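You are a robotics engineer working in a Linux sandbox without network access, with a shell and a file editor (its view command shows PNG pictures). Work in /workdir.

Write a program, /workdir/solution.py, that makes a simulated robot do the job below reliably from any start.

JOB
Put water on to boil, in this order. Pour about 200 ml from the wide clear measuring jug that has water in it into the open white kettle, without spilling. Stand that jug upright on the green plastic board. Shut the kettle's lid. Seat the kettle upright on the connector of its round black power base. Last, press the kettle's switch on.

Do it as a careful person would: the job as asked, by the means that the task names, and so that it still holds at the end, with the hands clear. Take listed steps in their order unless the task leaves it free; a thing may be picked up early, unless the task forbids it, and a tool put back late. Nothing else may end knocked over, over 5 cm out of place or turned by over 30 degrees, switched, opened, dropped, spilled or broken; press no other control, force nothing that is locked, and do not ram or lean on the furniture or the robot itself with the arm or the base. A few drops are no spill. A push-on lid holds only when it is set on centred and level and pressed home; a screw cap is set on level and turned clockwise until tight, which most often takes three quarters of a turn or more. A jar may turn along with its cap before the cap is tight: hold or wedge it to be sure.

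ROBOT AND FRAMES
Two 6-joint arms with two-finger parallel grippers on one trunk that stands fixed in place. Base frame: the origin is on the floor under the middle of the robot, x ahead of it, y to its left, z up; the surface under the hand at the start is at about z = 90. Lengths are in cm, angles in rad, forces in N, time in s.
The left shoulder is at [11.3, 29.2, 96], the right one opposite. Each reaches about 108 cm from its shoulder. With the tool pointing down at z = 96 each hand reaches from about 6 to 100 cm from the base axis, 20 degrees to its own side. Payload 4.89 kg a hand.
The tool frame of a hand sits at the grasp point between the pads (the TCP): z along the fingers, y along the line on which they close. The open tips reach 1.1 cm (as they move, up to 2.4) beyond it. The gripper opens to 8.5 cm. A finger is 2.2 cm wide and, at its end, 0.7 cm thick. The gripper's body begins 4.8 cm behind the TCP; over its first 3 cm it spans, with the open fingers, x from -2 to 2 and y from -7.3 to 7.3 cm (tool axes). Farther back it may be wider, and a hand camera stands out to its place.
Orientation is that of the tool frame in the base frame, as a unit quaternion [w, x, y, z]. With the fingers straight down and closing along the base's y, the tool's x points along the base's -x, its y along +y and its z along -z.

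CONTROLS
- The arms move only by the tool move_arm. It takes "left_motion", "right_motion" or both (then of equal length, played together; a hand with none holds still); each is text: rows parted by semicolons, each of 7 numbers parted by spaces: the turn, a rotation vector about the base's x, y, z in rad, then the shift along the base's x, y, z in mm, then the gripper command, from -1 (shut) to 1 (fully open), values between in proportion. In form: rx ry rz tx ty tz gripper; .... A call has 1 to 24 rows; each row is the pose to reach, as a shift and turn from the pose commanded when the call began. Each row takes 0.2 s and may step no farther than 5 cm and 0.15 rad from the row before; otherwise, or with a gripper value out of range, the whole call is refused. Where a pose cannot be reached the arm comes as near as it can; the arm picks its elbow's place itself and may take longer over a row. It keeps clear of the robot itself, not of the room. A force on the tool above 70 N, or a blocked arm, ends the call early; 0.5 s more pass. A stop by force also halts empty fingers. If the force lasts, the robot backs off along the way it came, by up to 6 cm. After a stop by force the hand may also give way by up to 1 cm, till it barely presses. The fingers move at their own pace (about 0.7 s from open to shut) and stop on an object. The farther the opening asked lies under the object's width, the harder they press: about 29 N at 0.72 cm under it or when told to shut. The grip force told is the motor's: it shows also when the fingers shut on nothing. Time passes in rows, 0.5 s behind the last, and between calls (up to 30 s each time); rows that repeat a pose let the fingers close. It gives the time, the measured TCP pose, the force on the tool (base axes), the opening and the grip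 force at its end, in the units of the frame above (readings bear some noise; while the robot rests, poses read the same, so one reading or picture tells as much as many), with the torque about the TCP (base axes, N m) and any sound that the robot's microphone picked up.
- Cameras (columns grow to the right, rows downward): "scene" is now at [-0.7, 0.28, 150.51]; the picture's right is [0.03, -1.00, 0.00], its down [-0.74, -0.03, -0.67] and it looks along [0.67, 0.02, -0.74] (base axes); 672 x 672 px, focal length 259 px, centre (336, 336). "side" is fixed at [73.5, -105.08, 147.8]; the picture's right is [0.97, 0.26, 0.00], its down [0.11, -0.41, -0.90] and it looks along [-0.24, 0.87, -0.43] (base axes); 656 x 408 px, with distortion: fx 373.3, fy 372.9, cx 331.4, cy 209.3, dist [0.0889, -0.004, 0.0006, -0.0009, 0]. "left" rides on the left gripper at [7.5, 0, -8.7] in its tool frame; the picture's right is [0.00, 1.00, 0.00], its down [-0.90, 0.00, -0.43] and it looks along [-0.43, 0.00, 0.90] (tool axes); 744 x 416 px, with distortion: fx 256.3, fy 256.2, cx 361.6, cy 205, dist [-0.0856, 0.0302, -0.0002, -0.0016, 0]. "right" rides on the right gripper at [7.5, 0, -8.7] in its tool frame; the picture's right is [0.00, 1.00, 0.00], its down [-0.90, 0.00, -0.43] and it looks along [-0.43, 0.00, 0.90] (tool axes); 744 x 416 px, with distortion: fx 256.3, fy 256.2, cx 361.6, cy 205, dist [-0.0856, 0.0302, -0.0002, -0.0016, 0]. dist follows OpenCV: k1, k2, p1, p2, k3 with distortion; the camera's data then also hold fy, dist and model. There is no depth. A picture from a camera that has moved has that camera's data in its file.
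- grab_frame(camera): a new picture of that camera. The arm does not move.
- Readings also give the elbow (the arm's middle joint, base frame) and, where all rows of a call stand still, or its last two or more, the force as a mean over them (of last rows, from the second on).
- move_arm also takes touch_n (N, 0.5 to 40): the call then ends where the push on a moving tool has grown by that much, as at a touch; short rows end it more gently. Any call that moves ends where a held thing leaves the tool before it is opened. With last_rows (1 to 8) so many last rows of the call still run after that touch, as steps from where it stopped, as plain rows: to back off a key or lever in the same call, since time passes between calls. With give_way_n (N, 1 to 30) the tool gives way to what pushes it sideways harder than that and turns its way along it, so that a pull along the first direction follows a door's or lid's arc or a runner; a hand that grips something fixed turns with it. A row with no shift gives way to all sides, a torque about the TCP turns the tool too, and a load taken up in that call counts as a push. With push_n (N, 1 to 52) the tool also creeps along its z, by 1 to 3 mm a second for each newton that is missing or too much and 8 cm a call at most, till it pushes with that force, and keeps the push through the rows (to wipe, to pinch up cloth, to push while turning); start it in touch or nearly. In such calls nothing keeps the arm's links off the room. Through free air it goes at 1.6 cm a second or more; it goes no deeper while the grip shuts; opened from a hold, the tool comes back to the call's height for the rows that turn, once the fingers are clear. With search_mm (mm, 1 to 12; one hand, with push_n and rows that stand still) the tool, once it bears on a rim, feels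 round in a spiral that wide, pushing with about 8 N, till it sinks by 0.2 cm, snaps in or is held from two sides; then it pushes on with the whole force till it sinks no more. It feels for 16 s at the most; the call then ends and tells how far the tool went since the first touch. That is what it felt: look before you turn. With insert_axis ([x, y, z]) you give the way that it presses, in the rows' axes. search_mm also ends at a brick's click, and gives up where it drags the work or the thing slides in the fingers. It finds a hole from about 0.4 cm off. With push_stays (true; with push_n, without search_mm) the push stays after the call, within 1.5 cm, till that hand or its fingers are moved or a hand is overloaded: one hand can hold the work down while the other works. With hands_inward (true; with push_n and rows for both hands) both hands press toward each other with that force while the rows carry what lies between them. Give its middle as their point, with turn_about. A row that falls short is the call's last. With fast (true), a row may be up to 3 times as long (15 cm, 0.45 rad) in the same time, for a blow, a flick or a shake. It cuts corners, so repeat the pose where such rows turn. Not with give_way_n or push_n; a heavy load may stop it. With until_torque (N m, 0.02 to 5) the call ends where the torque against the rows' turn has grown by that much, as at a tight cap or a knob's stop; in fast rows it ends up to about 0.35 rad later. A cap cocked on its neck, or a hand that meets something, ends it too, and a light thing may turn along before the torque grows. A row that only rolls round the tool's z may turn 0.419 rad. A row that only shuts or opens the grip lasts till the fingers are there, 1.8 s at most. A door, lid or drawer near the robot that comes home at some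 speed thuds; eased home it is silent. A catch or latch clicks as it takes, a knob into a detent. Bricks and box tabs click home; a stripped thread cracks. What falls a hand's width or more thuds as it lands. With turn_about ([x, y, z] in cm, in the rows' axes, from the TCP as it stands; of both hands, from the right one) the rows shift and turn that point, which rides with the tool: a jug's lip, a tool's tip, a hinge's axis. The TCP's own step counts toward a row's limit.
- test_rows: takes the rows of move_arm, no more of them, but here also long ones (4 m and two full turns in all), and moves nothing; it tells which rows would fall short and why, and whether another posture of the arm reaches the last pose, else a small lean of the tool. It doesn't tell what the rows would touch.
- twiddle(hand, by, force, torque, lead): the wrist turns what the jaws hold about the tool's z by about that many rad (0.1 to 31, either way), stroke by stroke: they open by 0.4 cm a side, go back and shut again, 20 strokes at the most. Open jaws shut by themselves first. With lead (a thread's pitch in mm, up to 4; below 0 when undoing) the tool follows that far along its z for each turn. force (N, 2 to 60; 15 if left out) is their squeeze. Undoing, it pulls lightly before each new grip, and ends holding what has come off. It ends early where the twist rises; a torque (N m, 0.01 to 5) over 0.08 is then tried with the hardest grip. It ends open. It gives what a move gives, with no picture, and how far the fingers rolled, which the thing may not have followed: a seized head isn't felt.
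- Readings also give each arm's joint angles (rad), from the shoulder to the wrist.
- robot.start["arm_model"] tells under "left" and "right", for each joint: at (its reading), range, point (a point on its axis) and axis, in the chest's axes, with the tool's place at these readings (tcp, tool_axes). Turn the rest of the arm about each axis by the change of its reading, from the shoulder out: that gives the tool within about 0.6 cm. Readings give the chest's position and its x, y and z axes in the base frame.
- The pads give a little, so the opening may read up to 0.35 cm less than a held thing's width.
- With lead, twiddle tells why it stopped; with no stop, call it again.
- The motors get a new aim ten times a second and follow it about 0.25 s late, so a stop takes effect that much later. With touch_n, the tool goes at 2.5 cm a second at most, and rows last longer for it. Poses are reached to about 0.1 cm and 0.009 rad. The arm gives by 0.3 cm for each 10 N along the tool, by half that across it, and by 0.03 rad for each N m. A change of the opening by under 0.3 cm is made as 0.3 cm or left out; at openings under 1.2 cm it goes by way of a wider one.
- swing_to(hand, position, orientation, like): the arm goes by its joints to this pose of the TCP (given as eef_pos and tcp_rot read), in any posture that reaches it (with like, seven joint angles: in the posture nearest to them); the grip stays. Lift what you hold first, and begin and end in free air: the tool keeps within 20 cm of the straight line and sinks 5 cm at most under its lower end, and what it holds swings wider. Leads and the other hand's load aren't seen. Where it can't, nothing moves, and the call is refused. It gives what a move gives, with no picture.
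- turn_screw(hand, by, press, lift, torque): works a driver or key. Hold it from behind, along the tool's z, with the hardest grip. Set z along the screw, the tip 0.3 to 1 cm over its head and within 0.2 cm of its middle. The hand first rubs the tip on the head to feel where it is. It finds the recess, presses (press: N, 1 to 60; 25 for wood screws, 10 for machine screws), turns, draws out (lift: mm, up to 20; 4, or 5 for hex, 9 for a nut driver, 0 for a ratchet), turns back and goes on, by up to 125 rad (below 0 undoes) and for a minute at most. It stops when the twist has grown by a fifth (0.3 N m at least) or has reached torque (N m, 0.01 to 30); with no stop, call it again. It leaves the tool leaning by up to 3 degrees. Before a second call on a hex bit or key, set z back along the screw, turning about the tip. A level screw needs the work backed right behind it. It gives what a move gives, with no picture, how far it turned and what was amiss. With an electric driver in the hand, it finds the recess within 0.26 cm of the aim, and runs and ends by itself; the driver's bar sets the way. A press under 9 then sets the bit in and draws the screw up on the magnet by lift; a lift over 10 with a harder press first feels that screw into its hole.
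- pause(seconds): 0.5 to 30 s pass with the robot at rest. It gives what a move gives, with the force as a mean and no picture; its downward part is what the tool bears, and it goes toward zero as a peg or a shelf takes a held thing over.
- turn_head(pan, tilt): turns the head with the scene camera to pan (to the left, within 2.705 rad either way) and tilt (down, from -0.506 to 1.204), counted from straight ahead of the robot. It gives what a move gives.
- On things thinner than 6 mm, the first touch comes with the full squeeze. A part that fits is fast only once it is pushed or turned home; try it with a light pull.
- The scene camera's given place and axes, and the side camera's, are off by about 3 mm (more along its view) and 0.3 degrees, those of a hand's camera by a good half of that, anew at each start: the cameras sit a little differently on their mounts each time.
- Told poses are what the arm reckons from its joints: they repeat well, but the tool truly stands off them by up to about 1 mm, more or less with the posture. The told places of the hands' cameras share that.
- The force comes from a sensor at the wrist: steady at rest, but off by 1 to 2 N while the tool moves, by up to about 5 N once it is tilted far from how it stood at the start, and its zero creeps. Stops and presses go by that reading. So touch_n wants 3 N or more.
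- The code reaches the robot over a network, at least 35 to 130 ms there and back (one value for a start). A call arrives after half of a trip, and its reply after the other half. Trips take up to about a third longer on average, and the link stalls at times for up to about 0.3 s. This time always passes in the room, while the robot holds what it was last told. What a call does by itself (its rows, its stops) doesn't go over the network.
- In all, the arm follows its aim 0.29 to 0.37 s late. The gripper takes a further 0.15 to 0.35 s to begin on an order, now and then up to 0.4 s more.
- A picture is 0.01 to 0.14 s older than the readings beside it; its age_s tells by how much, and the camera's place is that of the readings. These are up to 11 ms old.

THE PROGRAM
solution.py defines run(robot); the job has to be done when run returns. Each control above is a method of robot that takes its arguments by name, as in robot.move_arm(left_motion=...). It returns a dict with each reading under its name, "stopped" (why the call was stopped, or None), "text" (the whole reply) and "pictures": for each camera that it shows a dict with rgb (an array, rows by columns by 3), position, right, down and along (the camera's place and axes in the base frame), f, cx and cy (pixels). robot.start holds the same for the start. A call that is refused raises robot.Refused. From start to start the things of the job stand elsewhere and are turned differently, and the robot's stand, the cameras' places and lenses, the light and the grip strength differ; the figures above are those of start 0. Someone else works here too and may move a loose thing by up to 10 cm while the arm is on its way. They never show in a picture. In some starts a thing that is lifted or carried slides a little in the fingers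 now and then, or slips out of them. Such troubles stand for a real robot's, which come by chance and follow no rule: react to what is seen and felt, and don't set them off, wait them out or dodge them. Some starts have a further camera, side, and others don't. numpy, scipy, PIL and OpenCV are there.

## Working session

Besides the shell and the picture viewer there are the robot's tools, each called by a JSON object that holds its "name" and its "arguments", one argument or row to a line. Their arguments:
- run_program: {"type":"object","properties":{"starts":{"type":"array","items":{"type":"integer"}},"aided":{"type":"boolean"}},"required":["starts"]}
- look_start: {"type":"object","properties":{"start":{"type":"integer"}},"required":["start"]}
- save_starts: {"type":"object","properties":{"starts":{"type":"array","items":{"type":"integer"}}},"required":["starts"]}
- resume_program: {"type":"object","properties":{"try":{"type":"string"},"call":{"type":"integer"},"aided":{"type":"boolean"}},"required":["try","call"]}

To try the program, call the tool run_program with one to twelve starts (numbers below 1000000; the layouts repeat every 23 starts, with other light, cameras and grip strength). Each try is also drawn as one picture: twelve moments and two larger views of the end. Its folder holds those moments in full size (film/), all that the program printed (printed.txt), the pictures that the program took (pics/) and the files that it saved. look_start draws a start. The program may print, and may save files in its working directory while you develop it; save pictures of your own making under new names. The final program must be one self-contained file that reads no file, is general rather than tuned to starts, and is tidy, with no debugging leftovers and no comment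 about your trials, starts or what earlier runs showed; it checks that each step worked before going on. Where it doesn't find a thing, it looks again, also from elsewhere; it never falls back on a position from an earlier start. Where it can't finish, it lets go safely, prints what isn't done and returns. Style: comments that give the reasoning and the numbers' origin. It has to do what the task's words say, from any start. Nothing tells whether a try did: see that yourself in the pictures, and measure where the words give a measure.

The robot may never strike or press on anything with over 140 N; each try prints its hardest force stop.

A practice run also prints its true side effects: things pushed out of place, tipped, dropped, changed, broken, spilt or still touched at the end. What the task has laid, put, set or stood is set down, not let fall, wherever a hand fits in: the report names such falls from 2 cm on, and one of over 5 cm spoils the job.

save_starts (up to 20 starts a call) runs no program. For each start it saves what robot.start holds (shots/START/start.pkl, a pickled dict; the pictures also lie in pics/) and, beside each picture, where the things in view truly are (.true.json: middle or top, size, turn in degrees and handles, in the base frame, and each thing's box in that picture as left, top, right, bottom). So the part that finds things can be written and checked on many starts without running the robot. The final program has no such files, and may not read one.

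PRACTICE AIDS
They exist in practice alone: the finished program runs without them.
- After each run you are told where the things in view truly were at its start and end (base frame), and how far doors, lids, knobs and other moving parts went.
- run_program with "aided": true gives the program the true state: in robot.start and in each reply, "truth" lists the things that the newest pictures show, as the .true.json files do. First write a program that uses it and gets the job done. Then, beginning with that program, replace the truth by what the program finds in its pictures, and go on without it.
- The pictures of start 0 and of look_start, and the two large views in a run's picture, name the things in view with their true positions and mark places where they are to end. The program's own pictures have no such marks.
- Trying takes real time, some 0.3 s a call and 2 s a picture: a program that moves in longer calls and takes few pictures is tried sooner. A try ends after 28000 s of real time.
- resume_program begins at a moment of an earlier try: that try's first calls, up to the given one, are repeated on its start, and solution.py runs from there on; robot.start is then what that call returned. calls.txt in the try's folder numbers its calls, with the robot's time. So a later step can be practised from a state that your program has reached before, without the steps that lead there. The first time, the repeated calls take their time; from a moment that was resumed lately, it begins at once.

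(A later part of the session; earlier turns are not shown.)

```bash
cd /workdir; sed 's/the force on the tool changed.*tool got//' $(ls -d runs/* | tail -1)/printed.txt | cut -c1-220
```

```text
[0] t=160.4 take left the kettle 73 cam -1.0
[3] t=165.6   search the kettle 1 [46.4 50.7 90. ] 67 rated 0.44
[3] t=165.6 sight the kettle True err [ 0.04 -0.23  0.  ] [0.   0.   0.48] true [46.17 50.75 90.  ] tilt 0.0/0
[9] t=176.8 hold the kettle err [-0.   -0.14  0.1 ] [-0.13  0.29 -0.05] true [46.4  50.54 92.9 ] tilt 0.0/0 grip [ 7.64  0.12 16.28] 73.3 2.38 20.2
170.0
   0 180.7 [-45.11  27.92  11.24] tilt 1.2 grip [ 7.85 -0.05 16.29] 72.0 2.38 [-1.6, 0.7, -11.6] [0.47, -0.17, 0.02] [98.6, 11.1, 91.1] 0 [101.2, 121.1]
[11] t=180.7 hold the kettle err [-0.07 -0.06  0.1 ] [ 0.12  0.7  -0.2 ] true [ 53.49  38.92 101.37] tilt 0.6/1 grip [ 7.65  0.08 16.24] 73.3 2.38 20.0
   10 184.9 [-32.35   6.75  11.24] tilt 1.2 grip [ 7.82  0.02 16.29] 72.3 2.38 [-0.9, 0.5, -11.5] [0.44, 0.19, 0.0] [98.6, 11.1, 91.1] 0 [101.1, 121.1]
[13] t=184.9 hold the kettle err [-0.08 -0.01  0.14] [0.54 0.92 0.8 ] true [ 66.25  17.85 101.24] tilt 1.2/1 grip [ 7.64  0.08 16.27] 73.2 2.38 20.3
   20 188.9 [-11.37  -0.11  11.37] tilt 0.7 grip [ 7.76  0.02 16.31] 72.3 2.38 [-0.5, 0.0, -11.5] [0.23, 0.43, -0.01] [98.6, 11.1, 91.1] 0 [101.2, 121.1]
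[15] t=188.9 hold the kettle err [0.01 0.05 0.07] [ 0.49 -0.09  0.3 ] true [ 87.23  10.99 101.37] tilt 0.7/1 grip [ 7.78  0.07 16.23] 72.2 2.38 20.1
   30 192.0 [-0.03  0.2   4.5 ] tilt 0.1 grip [ 7.86  0.12 16.32] 72.4 2.38 [-0.3, -0.3, -11.9] [0.15, 0.61, 0.04] [98.6, 11.1, 91.1] 0 [94.4, 114.2]
[17] t=192.0 hold the kettle err [0.08 0.05 0.16] [-0.83 -0.19 -0.57] true [98.45 11.3  94.5 ] tilt 0.0/1 grip [ 7.74 -0.1  16.13] 72.1 2.38 19.9
OFFSET (0, 0)
   hover 192.0 [-0.15  0.2   4.5 ] tilt 0.0 grip [ 7.77  0.11 16.32] 72.3 2.38 [-0.3, -0.3, -11.9] [0.15, 0.61, 0.04] [98.6, 11.1, 91.1] 0 [94.4, 114.2]
   over 194.9 [ 0.15 -0.16  3.7 ] tilt 0.0 grip [ 7.85  0.11 16.28] 72.1 2.38 [-0.1, 0.0, -11.4] [0.12, 0.53, 0.01] [98.6, 11.1, 91.1] 0 [93.5, 113.4]
   [20] t=201.2 stopped in row 5 (left hand):  [] [90.91, 12.36, 108.39] [-1.3, 0.1, -4.7]
   down 201.2 [ 0.36 -0.08  2.24] tilt 0.7 grip [ 7.97  0.13 16.25] 72.8 2.48 [-1.3, 0.1, -4.7] [0.03, 0.18, -0.02] [98.6, 11.1, 91.1] 0 [91.9, 112.2]
   open 204.9 [0.44 0.21 2.18] tilt 3.0 grip [ 7.4   0.56 16.71] 75.3 4.49 [-3.8, 0.1, -1.7] [0.02, 0.01, 0.06] [98.6, 11.1, 91.1] 0 [91.3, 112.2]
OFFSET (0, 1.2)
   hover 210.4 [0.66 0.21 4.68] tilt 3.1 grip [ 7.85 -0.07 16.19] 73.2 2.31 [-0.5, -0.6, -12.6] [0.23, 0.61, 0.01] [98.6, 11.1, 91.1] 0 [93.8, 114.8]
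   over 212.1 [0.05 1.27 3.6 ] tilt 0.0 grip [ 7.79  0.   16.18] 73.3 2.31 [0.1, 0.1, -11.8] [0.13, 0.54, -0.01] [98.6, 11.1, 91.1] 0 [93.5, 113.3]
   down 216.6 [0.15 1.23 2.37] tilt 1.2 grip [ 7.82  0.04 16.22] 73.6 2.31 [-4.4, 0.2, -2.8] [0.23, 0.08, 0.1] [98.7, 11.1, 91.1] 0 [92.1, 112.1]
   open 220.8 [0.09 1.07 2.08] tilt 3.1 grip [ 7.49 -0.33 16.87] 74.8 4.49 [-2.6, 0.3, -1.7] [0.07, 0.02, -0.05] [98.7, 11.1, 91.1] 0 [91.3, 112.2]
OFFSET (-2.2, 0)
   hover 226.2 [0.37 1.08 4.64] tilt 2.4 grip [ 7.87 -0.06 15.85] 73.3 2.28 [0.2, -0.3, -11.6] [0.16, 0.65, 0.0] [98.7, 11.1, 91.1] 0 [93.9, 114.6]
   over 228.1 [-2.15  0.05  3.63] tilt 0.6 grip [ 7.85 -0.01 15.86] 73.3 2.28 [0.3, 0.1, -11.5] [0.09, 0.7, -0.01] [98.7, 11.1, 91.1] 0 [93.4, 113.4]
   [38] t=232.3 stopped in row 18 (left hand):  [] [88.65, 12.49, 108.15] [0.9, -0.6, -6.8]
   down 232.3 [-1.93  0.04  2.47] tilt 1.3 grip [ 7.88  0.04 15.86] 73.8 2.28 [0.9, -0.6, -6.8] [0.2, 0.28, 0.04] [98.7, 11.1, 91.1] 0 [92.2, 112.1]
   open 237.1 [-2.14  0.11  2.3 ] tilt 0.0 grip [ 8.2  -0.08 15.76] 73.1 4.52 [0.1, -0.6, -0.5] [0.07, 0.03, 0.01] [98.7, 11.1, 91.1] 0 [92.3, 112.0]
OFFSET (0, 0)
   hover 243.2 [-2.05  0.22  5.07] tilt 0.6 grip [ 7.83  0.08 16.18] 71.8 2.31 [-0.1, -0.2, -12.2] [0.11, 0.58, 0.0] [98.7, 11.1, 91.1] 0 [94.9, 114.9]
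   over 245.1 [-0.04  0.1   3.7 ] tilt 0.0 grip [ 7.89  0.07 16.2 ] 71.6 2.31 [0.0, 0.0, -11.4] [0.11, 0.62, 0.0] [98.7, 11.1, 91.1] 0 [93.7, 113.4]
   [48] t=251.2 stopped in row 4 (left hand):  [] [90.88, 12.37, 108.35] [-1.7, -0.5, -6.3]
   down 251.2 [ 0.17 -0.04  2.24] tilt 0.7 grip [ 7.91  0.06 16.21] 72.2 2.38 [-1.7, -0.5, -6.3] [0.12, 0.13, 0.0] [98.7, 11.1, 91.1] 0 [92.1, 112.0]
   open 255.3 [0.16 0.27 2.04] tilt 2.5 grip [ 7.49  0.44 16.8 ] 73.4 4.52 [-4.2, -0.3, -1.8] [0.03, 0.01, 0.1] [98.7, 11.1, 91.1] 0 [91.3, 112.1]
   [63] t=281.5 None ['heard: click'] [94.09, 22.73, 95.02] [-0.3, -0.1, 3.5]
   end 290.0 [0.15 0.25 2.15] tilt 4.2 grip [ 67.93 -18.88  47.4 ] 93.9 0.0 [0.0, 0.2, -0.3] [-0.01, 0.04, 0.01] [98.7, 11.1, 91.1] 0 [91.0, 112.3]
```

```bash
cd /workdir; ls; wc -l src/*; cat build.sh; cat devjob.py; cat devlib.py
```

```text
__pycache__
build.sh
dev.py
devjob.py
devlib.py
job.py
pics
runs
shots
solution.py
src
start0
tools
viz
  124 src/a_geometry.py
  243 src/b_arm.py
   54 src/c_things.py
  278 src/d_vision.py
  182 src/e_plans.py
   46 src/f_water.py
  374 src/g_job.py
 1301 total
#!/bin/bash
cd /workdir; cat src/[a-z]_*.py > job.py
"""Development wrapper: logs calls, sightings against the truth, and saves what each picture truly shows."""
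from devlib import *
import job as J, json, re, traceback
class DLink(Link):
    def __init__(s,robot):
        super().__init__(robot); s.T={}; s.note(robot.start); s.n=0; s.log=[]
    def note(s,r):
        for t in r.get('truth') or []: s.T[t['name']]=t
    def call(s,name,**kw):
        r=super().call(name,**kw); s.note(r); s.n+=1
        h=[l for l in r['text'].splitlines() if l.startswith('heard')]
        if r['stopped'] or h:
            hand='right' if 'right_motion' in kw else 'left'
            print(f'   [{s.n}] t={s.reply["time"]}',r['stopped'],h,s.reply[hand+'_eef_pos'],s.reply[hand+'_contact_force'])
        return r
NAMES={JUG:'measuring jug',KETTLE:'kettle'}
def perr(A,P):
    D=np.linalg.inv(P)@A; return f'{D[:3,3]} {np.degrees(Rotation.from_matrix(D[:3,:3]).as_rotvec())}'
class DJob(Job):
    def __init__(s,robot):
        super().__init__(robot); s.link=DLink(robot); s.left.link=s.right.link=s.link; s.meta=[]
    def say(s,*a): print(f'[{s.link.n}] t={s.link.reply["time"]}',*a,flush=True)
    def terr(s,v):
        if NAMES[v] not in s.link.T: return f'{s.at[v][:3,3]} yaw {np.degrees(yaw_of(s.at[v])):.0f} tilt {np.degrees(tilt_of(s.at[v])):.1f}'
        P=true_pose(s.link.T,NAMES[v]); return f'err {perr(s.at[v],P)} true {P[:3,3]} tilt {np.degrees(tilt_of(P)):.1f}/{s.link.T[NAMES[v]]["tilt"]}'
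    def look(s,c):
        p=super().look(c); r=s.link.reply
        s.meta.append(dict(n=s.link.n,camera=c,by=[f.name for f in traceback.extract_stack()[-5:-1]],T=dict(s.link.T),corner=None if s.corner is None else s.corner.tolist(),water=(s.filled,s.water),held=s.held and s.held.name,holder=s.holder and s.holder.hand,lid=s.lid_angle,
            at={v.name:a.tolist() for v,a in s.at.items()},grip=None if s.grip is None else s.grip.tolist(),base=None if s.base is None else s.base.tolist(),
            r={k:r[k] for k in r if k.endswith(('joint angles','gripper_width','eef_pos','tcp_rot','contact_force')) or k=='time'}))
        json.dump(s.meta,open('meta.json','w')); return p
    def search(s,name,find,pictures,*a):
        def f(p): h=find(p); s.say('  search',name,len(p),h[0][:3,3],round(np.degrees(yaw_of(h[0]))),'rated',round(h[1],2)); return h
        return super().search(name,f,pictures,*a)
    def sight(s,v,p):
        r=super().sight(v,p); s.say('sight',v.name,r,s.terr(v)); return r
    def check_hold(s):
        r=super().check_hold(); s.say('hold',s.held.name,s.terr(s.held),'grip',s.grip[:3,3],round(np.degrees(np.arcsin(-s.grip[2,2])),1),s.holder.read('gripper_width'),s.holder.read('grasp_force')); return r
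    def measure_water(s):
        v=super().measure_water(); s.say('water',v); return v
    def lower(s,goal):
        h=super().lower(goal); s.say('lowered',round(h,2),s.terr(s.held),s.holder.read('contact_force')); return h
    def take(s,arm,v,g):
        s.say('take',arm.hand,v.name,round(np.degrees(np.arcsin(-g[2,2]))),'cam',np.sign(g[2,0])); super().take(arm,v,g)
def run(robot):
    j=DJob(robot)
    try:
        for step in (j.survey,j.pour,j.stand_jug_on_board,j.shut_lid,j.seat_kettle,j.press_switch):
            j.say('=====',step.__name__); step()
    except Exception: traceback.print_exc(file=sys.stdout)
    pass
def restore(robot,run,n):
    import glob
    run=glob.glob(f'/workdir/runs/{run}*')[0]; s=int(run.split('start')[-1]); m=[m for m in json.load(open(run+'/meta.json')) if m['n']<=n][-1]
    j=DJob(robot); j.link.T={**m['T'],**j.link.T}; V={v.name:v for v in (JUG,KETTLE)}
    j.at={V[k]:np.array(a) for k,a in m['at'].items()}; j.lid_angle=m['lid']; j.corner=np.array(m['corner']) if m.get('corner') else true_corner(s)
    j.base=None if m['base'] is None else np.array(m['base'])
    b=j.link.T['plastic board']; j.board=upright((*b['centre'][:2],91.1),rad(b['yaw']))
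    j.filled,j.water=m.get('water',(None,None))
    if m['held']:
        j.held=V[m['held']]; j.holder=getattr(j,m['holder']); j.grip=np.array(m['grip']); j.holder.opening=0
    return j
from job import *
import time,sys
np.set_printoptions(precision=2,suppress=True,linewidth=200)
def true_pose(T,name):
    t=T[name]; c=np.array(t['centre'],float)
    d=np.array(t['handles'][0])-c; y=np.arctan2(d[1],d[0])
    off,dz,hr,zc=(1.55,.75,8.0,7.25) if 'jug' in name else (3.1,1.5,9.36,9.8)
    a=np.arcsin(d[2]/np.linalg.norm(d))-np.arctan2(dz,hr) if t['tilt'] else 0
    return upright(c,y)@pose(turn=(0,-a,0))@pose((-off,0,-zc))
class DevLink:
    def __init__(s,robot):
        s.robot=robot; s.reply=robot.start; s.T={}; s.note(robot.start)
    def note(s,r):
        for t in r.get('truth') or []: s.T[t['name']]=t
    def call(s,name,**kw):
        r=getattr(s.robot,name)(**kw); s.note(r)
        if 'left_eef_pos' in r: s.reply=r
        if r['stopped']: print('   stopped:',r['stopped'])
        if r.get('heard'): print('   heard:',r['heard'])
        return r
    def look(s,c): return s.call('grab_frame',camera=c)['pictures'][c]
def travel(arm,T,obs,other=None):
    if other: obs=obs+[cluster(*other.body())]
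    q=inverse(arm.hand,T); assert q is not None,'no ik'
    w=plan_way(arm.hand,arm.joints,q[0],max(arm.opening,arm.read('gripper_width')),obs); assert w is not None,'no way'
    ok=arm.follow(forward(arm.hand,w)[0])
    if not ok: print('travel fell short',gap(arm.pose,T),arm.link.reply['text'][-300:])
    return ok

SHIFT={0:(0,0),1:(0,0),2:(-5,0),3:(5,5),4:(5,-5),5:(0,-5),6:(0,5),9:(0,0),10:(1,-1),11:(-5,-5),13:(.5,0),14:(5,0),15:(0,-5),16:(0,-5),17:(-5,0),18:(0,-5),19:(0,0),20:(0,5),21:(0,5),22:(0,0)}
def true_corner(s): return np.array([110,84.2,90.])+(*SHIFT[s%23],0)
```

```bash
cd /workdir; cat src/a_geometry.py src/b_arm.py
```

```text
import itertools
from dataclasses import dataclass
from functools import partial

import cv2
import numpy as np
from scipy.optimize import least_squares
from scipy.spatial.transform import Rotation

rad = np.radians
UP = np.array([0.0, 0.0, 1.0])
COUNTER = 90.0  # height of the counter top


class Unfinished(Exception):
    """A step cannot be done; the message says why."""


# ---------------------------------------------------------------- poses
# A pose is a 4 x 4 matrix in the base frame (cm); a path is a stack of poses.

def unit(v):
    return v / np.linalg.norm(v, axis=-1, keepdims=True)


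def heading(yaw):
    return np.stack([np.cos(yaw), np.sin(yaw), np.zeros_like(yaw, float)], -1)


def wrap(angle):
    return (angle + np.pi) % (2 * np.pi) - np.pi


def pose(at=(0, 0, 0), turn=(0, 0, 0)):
    """The pose at a point, turned by a rotation vector."""
    T = np.eye(4)
    T[:3, :3] = Rotation.from_rotvec(np.array(turn, float)).as_matrix()
    T[:3, 3] = at
    return T


def upright(at, yaw):
    return pose(at, (0, 0, yaw))


def leaning(at, yaw, tilt):
    """An upright pose tipped toward its -x; arrays give a path."""
    angles = np.stack(np.broadcast_arrays(yaw, -np.asarray(tilt)), -1)
    T = np.tile(np.eye(4), (*angles.shape[:-1], 1, 1))
    T[..., :3, :3], T[..., :3, 3] = Rotation.from_euler("ZY", angles).as_matrix(), at
    return T


def yaw_of(T):
    return np.arctan2(T[1, 0], T[0, 0])


def tilt_of(T):
    return np.arccos(np.clip(T[2, 2], -1, 1))


def shifted(T, by):
    return pose(by) @ T


def backed(T, by):
    """The tool pose drawn back along its fingers."""
    return T @ pose((0, 0, -by))


def placed(T, points):
    """Points given in the frame T (a pose or a path), in the base frame."""
    return np.asarray(points, float) @ np.swapaxes(T[..., :3, :3], -1, -2) + T[..., None, :3, 3]


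def point(T, p):
    return T[:3, :3] @ np.asarray(p, float) + T[:3, 3]


def tool_pose(at, yaw, pitch, roll=0.0):
    """Fingers heading along yaw, pitched down; at roll 0 they close level, the camera on top."""
    h = heading(yaw)
    z = h * np.cos(pitch) - UP * np.sin(pitch)
    x = h * np.sin(pitch) + UP * np.cos(pitch)
    T = pose(at)
    T[:3, :3] = np.c_[x, np.cross(z, x), z]
    return T @ pose(turn=(0, 0, roll))


def turn_between(A, B):
    return Rotation.from_matrix(B[..., :3, :3] @ np.swapaxes(A[..., :3, :3], -1, -2)).as_rotvec()


def gap(A, B):
    """Distance and angle between two poses."""
    return (np.linalg.norm(B[..., :3, 3] - A[..., :3, 3], axis=-1),
            np.linalg.norm(turn_between(A, B), axis=-1))


def blend(A, B, share):
    T = pose(A[:3, 3] + share * (B[:3, 3] - A[:3, 3]), share * turn_between(A, B))
    T[:3, :3] = T[:3, :3] @ A[:3, :3]
    return T


def line(*poses):
    """The straight path through these poses, in steps fine enough to check for collisions."""
    path = [poses[0]]
    for A, B in zip(poses, poses[1:]):
        distance, angle = gap(A, B)
        n = int(max(distance / 2.5, angle / 0.1)) + 1
        path += [blend(A, B, k / n) for k in range(1, n + 1)]


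def ring(radius, z, n, start=0.0, end=2 * np.pi):
    return radius * heading(start + (np.arange(n) + 0.5) * (end - start) / n) + z * UP


def balls(a, b, radius, n):
    """A rod from a to b as n balls: rows of x, y, z, radius."""
    return np.c_[np.linspace(a, b, n), np.full(n, radius)]


# ---------------------------------------------------------------- the arms
# Link lengths and joint ranges are those of robot.start["arm_model"]. The formulas are for the right
# arm; the left one is its mirror image. Only the posture of the start (elbow up, wrist bent down) is
# used, so that move_arm can play every path and the links go where they were planned to go.
ARM_FOOT = np.array([6.0, -42.0, 96.0])
UPPER_ARM, FOREARM, WRIST_OFFSET, WRIST_LINK, HAND = 42.5, 39.2, 13.4, 10.0, 24.2
# The ranges less a margin; the elbow stays bent and the wrist away from its two singular positions.
JOINT_LOW = np.array([-2.0, -1.55, 0.25, -1.08, 0.35, -3.0])
JOINT_HIGH = np.array([2.0, 1.85, 2.72, 4.69, 2.75, 3.0])
MIRROR = {"right": np.eye(4), "left": np.diag([1.0, -1.0, 1.0, 1.0])}

# The hand camera in the tool frame: columns are the picture's right, its down and the line of sight.
CAMERA = np.array([[0, -0.9029, -0.4297, 7.5], [1, 0, 0, 0], [0, -0.4297, 0.9029, -8.7], [0, 0, 0, 1.0]])

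# The hand as balls in the tool frame: wrist and gripper body, knuckles, then the camera on its stalk.
HAND_BALLS = np.vstack([balls((0, 0, -26.2), (0, 0, -9.2), 4.5, 6),
                        balls((0, -5, -7.5), (0, 5, -7.5), 2.6, 2),
                        balls((8.3, -2, -10.3), (8.3, 2, -10.3), 2.5, 2)])


def forward(hand, q):
    """Tool poses for rows of joint angles, and the links as balls (upper arm first)."""
    u = heading(q[:, 0])
    v = np.cross(UP, u)

    def lean(angle):
        return UP * np.cos(angle)[:, None] + u * np.sin(angle)[:, None]

    pitch = q[:, 1] + q[:, 2] - q[:, 3]
    link = lean(pitch + np.pi / 2)
    elbow = ARM_FOOT + UPPER_ARM * lean(q[:, 1])
    wrist = elbow + FOREARM * lean(q[:, 1] + q[:, 2])
    z = v * np.cos(q[:, 4:5]) - lean(pitch) * np.sin(q[:, 4:5])
    x = -link * np.cos(q[:, 5:6]) - np.cross(z, link) * np.sin(q[:, 5:6])
    T = np.tile(np.eye(4), (len(q), 1, 1))
    T[:, :3] = np.stack([x, np.cross(z, x), z, wrist + WRIST_OFFSET * v + WRIST_LINK * link + HAND * z], -1)
    # The upper arm runs 13.8 cm beside the plane of the forearm; radii as the pictures show them.
    rods = [(ARM_FOOT + 4 * v, ARM_FOOT + 16 * v, 6.3, 3), (ARM_FOOT + 13.8 * v, elbow + 13.8 * v, 5.7, 9),
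            (elbow + 2 * v, elbow + 15 * v, 6.0, 3), (elbow + 0.7 * v, wrist + 0.7 * v, 4.5, 9),
            (wrist - 1.3 * v, wrist + WRIST_OFFSET * v, 4.4, 4),
            (wrist + WRIST_OFFSET * v - link, wrist + WRIST_OFFSET * v + WRIST_LINK * link, 4.4, 3)]
    centres = np.concatenate([np.linspace(a, b, n, axis=1) for a, b, _, n in rods], 1)
    radii = np.concatenate([np.full(n, r) for _, _, r, n in rods])
    return MIRROR[hand] @ T @ MIRROR[hand], centres @ MIRROR[hand][:3, :3], radii


def inverse(hand, path):
    """Joint angles along a path, or None if the arm cannot follow it without a jump."""
    T = MIRROR[hand] @ np.reshape(path, (-1, 4, 4)) @ MIRROR[hand]
    x, z = T[:, :3, 0], T[:, :3, 2]
    w = T[:, :3, 3] - HAND * z - ARM_FOOT
    with np.errstate(invalid="ignore", divide="ignore"):
        pan = np.arctan2(w[:, 1], w[:, 0]) - np.arcsin(WRIST_OFFSET / np.hypot(w[:, 0], w[:, 1]))
        u = heading(pan)
        bend = np.arccos((z * np.cross(UP, u)).sum(1))
        pitch = np.arctan2(-(z * u).sum(1), -z[:, 2])
        link = u * np.cos(pitch)[:, None] - UP * np.sin(pitch)[:, None]
        w = w - WRIST_LINK * link
        out, up = (w * u).sum(1), w[:, 2]
        elbow = np.arccos((out ** 2 + up ** 2 - UPPER_ARM ** 2 - FOREARM ** 2) / (2 * UPPER_ARM * FOREARM))
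        lift = np.arctan2(out, up) - np.arctan2(FOREARM * np.sin(elbow), UPPER_ARM + FOREARM * np.cos(elbow))
        roll = np.arctan2(-(x * np.cross(z, link)).sum(1), -(x * link).sum(1))
        q = np.c_[pan, lift, elbow, wrap(lift + elbow - pitch - 1.8) + 1.8, bend, roll]
        smooth = (np.abs(np.diff(q, axis=0)) < 0.45).all()
        return q if smooth and (q > JOINT_LOW).all() and (q < JOINT_HIGH).all() else None


def finger_balls(opening):
    """Pads and the links behind them, which stand 3.2 cm out from the pads' faces."""
    half = opening / 2
    return np.array([[0, side * (half + out), z, r] for side in (-1, 1)
                     for out, z, r in ((0.4, 1.2, 1.2), (0.5, -0.6, 1.3), (1.7, -3.0, 1.8))])


def arm_balls(hand, q, opening):
    """The whole arm as balls along rows of joint angles: centres and radii."""
    T, centres, radii = forward(hand, q)
    tool = np.vstack([HAND_BALLS, finger_balls(opening)])
    return np.concatenate([centres, placed(T, tool[:, :3])], 1), np.r_[radii, tool[:, 3]]


def camera_pose(eye, target, yaw):
    """The tool pose that puts the camera at eye, the picture's top toward yaw. The target is to show
    a little above the picture's middle, since the fingers are in its lower half."""
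    along = unit(target - eye)
    down = -unit(heading(yaw) - along * (along @ heading(yaw)))
    T = pose(eye)
    T[:3, :3] = np.c_[np.cross(down, along), down, along]
    T = T @ pose(turn=(-0.15, 0, 0)) @ np.linalg.inv(CAMERA)
    T[:3, :3] = Rotation.from_matrix(T[:3, :3]).as_matrix()
    return T


# ---------------------------------------------------------------- obstacles
# An obstacle is a function that gives the distance of points from it (below zero inside).

def box(low, high, frame=np.eye(4)):
    middle, half, back = np.add(high, low) / 2, np.subtract(high, low) / 2, np.linalg.inv(frame)

    def distance(p):
        d = np.abs(p @ back[:3, :3].T + back[:3, 3] - middle) - half
        return np.linalg.norm(np.maximum(d, 0), axis=-1) + np.minimum(d.max(-1), 0)
    return distance


def cone(frame, foot_radius, top_radius, height):
    def distance(p):
        d = (p - frame[:3, 3]) @ frame[:3, :3]
        out = np.hypot(d[..., 0], d[..., 1]) - np.interp(d[..., 2], (0, height), (foot_radius, top_radius))
        over = np.abs(d[..., 2] - height / 2) - height / 2
        return np.hypot(np.maximum(out, 0), np.maximum(over, 0)) + np.minimum(np.maximum(out, over), 0)
    return distance


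def cluster(centres, radii):
    def distance(p):
        squares = (p ** 2).sum(-1)[..., None] - 2 * p @ centres.T + (centres ** 2).sum(-1)
        return (np.sqrt(np.maximum(squares, 0)) - radii).min(-1)
    return distance


def clearance(obstacles, centres, radii):
    return min(((distance(centres) - radii).min() for distance in obstacles), default=np.inf)


def arm_clearance(hand, q, opening, obstacles, touched=()):
    """Least distance of the arm from the obstacles and from itself; the fingers may meet `touched`."""
    centres, radii = arm_balls(hand, q, opening)
    fingers = len(finger_balls(0))
    tool = len(HAND_BALLS) + fingers

    def between(a, b):
        return (np.linalg.norm(centres[:, a, None] - centres[:, None, b], axis=-1)
                - radii[a, None] - radii[b]).min()

    # The first four balls are the shoulder, which stays where it is; the forearm ends with the 24th.
    return min(clearance(obstacles, centres[:, 4:], radii[4:]),
               clearance(touched, centres[:, 4:-fingers], radii[4:-fingers]),
               between(slice(-tool, None), slice(0, 24)) + 0.5, between(slice(24, -tool), slice(0, 12)) + 0.5)


def joint_line(*stations):
    return np.vstack([np.linspace(a, b, int(np.abs(b - a).max() / 0.05) + 2)
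                      for a, b in zip(stations, stations[1:])])


def plan_way(hand, start, goal, opening, obstacles):
    """Joint angles of a free way between two postures: straight, else over a way point; or None."""
    ends = min(arm_clearance(hand, q[None], opening, obstacles) for q in (start, goal))
    needed = min(2.5, ends - 0.3)
    lifted = []
    for q in (start, goal):
        T = forward(hand, q[None])[0][0]
        higher = (inverse(hand, shifted(T, (-back, 0, up))) for up, back in ((8, 0), (16, 0), (16, 8), (26, 8)))
        lifted.append([[]] + [[h[0]] for h in higher if h is not None])
    ways = [[start, *a, *b, goal] for a in lifted[0] for b in lifted[1]]
    dice = np.random.default_rng(0)
    for _ in range(300):
        via = np.clip((start + goal) / 2 + dice.normal(0, 0.45, 6), JOINT_LOW + 0.05, JOINT_HIGH - 0.05)
        a, b = (options[dice.integers(len(options))] for options in lifted)
        ways.append([start, *a, via, *b, goal])
    # The two last joints move little mass, so they count for less.
    ways.sort(key=lambda w: np.abs(np.diff(w, axis=0) * (1, 1, 1, 0.7, 0.5, 0.3)).max(1).sum() + 0.1 * len(w))
    for way in ways:
        q = joint_line(*way)
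        if all(arm_clearance(hand, part, opening, obstacles) >= needed for part in (q[::6], q)):
            return q
    return None


class Link:
    """The calls to the robot, with the latest readings and what was heard."""

    def __init__(self, robot):
        self.robot, self.reply, self.clicks = robot, dict(robot.start), 0

    def call(self, name, **arguments):
        try:
            reply = getattr(self.robot, name)(**arguments)
        except self.robot.Refused as refusal:
            raise Unfinished(f"the robot refused {name}: {refusal}") from refusal
        self.reply.update(reply)
        self.clicks += any(text.startswith("heard") and "click" in text for text in reply["text"].splitlines())
        return reply


class Arm:
    """One arm: plays paths and keeps the latest readings."""

    def __init__(self, link, hand):
        self.link, self.hand = link, hand
        self.opening = min(self.read("gripper_width"), 8.5)

    def read(self, name):
        return self.link.reply[f"{self.hand}_{name}"]

    @property
    def pose(self):
        w, x, y, z = self.read("tcp_rot")
        return pose(self.read("eef_pos"), Rotation.from_quat([x, y, z, w]).as_rotvec())

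    @property
    def joints(self):
        return np.delete(self.read("joint angles"), 2)  # the third of the seven readings is a blank

    def body(self):
        centres, radii = arm_balls(self.hand, self.joints[None], self.read("gripper_width"))
        return centres[0], radii

    def play(self, rows, **options):
        """One call of move_arm; rows are (turn, shift) from where the tool stands."""
        grip = self.opening / 4.25 - 1
        text = "; ".join(" ".join(f"{x:.5f}" for x in (*turn, *(10 * np.asarray(shift)), grip))
                         for turn, shift in rows)
        return self.link.call("move_arm", **{f"{self.hand}_motion": text}, **options)

    def grip(self, opening):
        self.opening = opening
        self.play([((0, 0, 0), (0, 0, 0))])
        return self.read("gripper_width")

    def follow(self, path, step=4.0, turn=0.13, **options):
        """Play a path at up to `step` cm and `turn` rad a row. False if the arm stopped short of its end."""
        distance, angle = gap(path[:-1], path[1:])
        progress = np.r_[0, np.cumsum(np.maximum(distance / step, angle / turn) + 1e-9)]
        # The arm rests between calls, so each call speeds up and slows down over two rows.
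        for start, end in itertools.pairwise(np.linspace(0, progress[-1], int(progress[-1] / 21.9) + 2)):
            n = max(int(np.ceil(end - start)) + 2, 3)
            speed = np.minimum(np.minimum(np.arange(1, n + 1), np.arange(n, 0, -1)), 3)
            marks = np.interp(start + (end - start) * np.cumsum(speed) / speed.sum(),
                              progress, np.arange(len(path)))
            here = self.pose
            poses = [blend(path[int(m)], path[min(int(m) + 1, len(path) - 1)], m % 1) for m in marks]
            reply = self.play([(turn_between(here, T), T[:3, 3] - here[:3, 3]) for T in poses], **options)
            distance, angle = gap(self.pose, poses[-1])
            if reply["stopped"] or distance > 0.6 or angle > 0.04:
                return False
        return True

    def go(self, *poses, **options):
        return self.follow(line(self.pose, *poses), **options)
```

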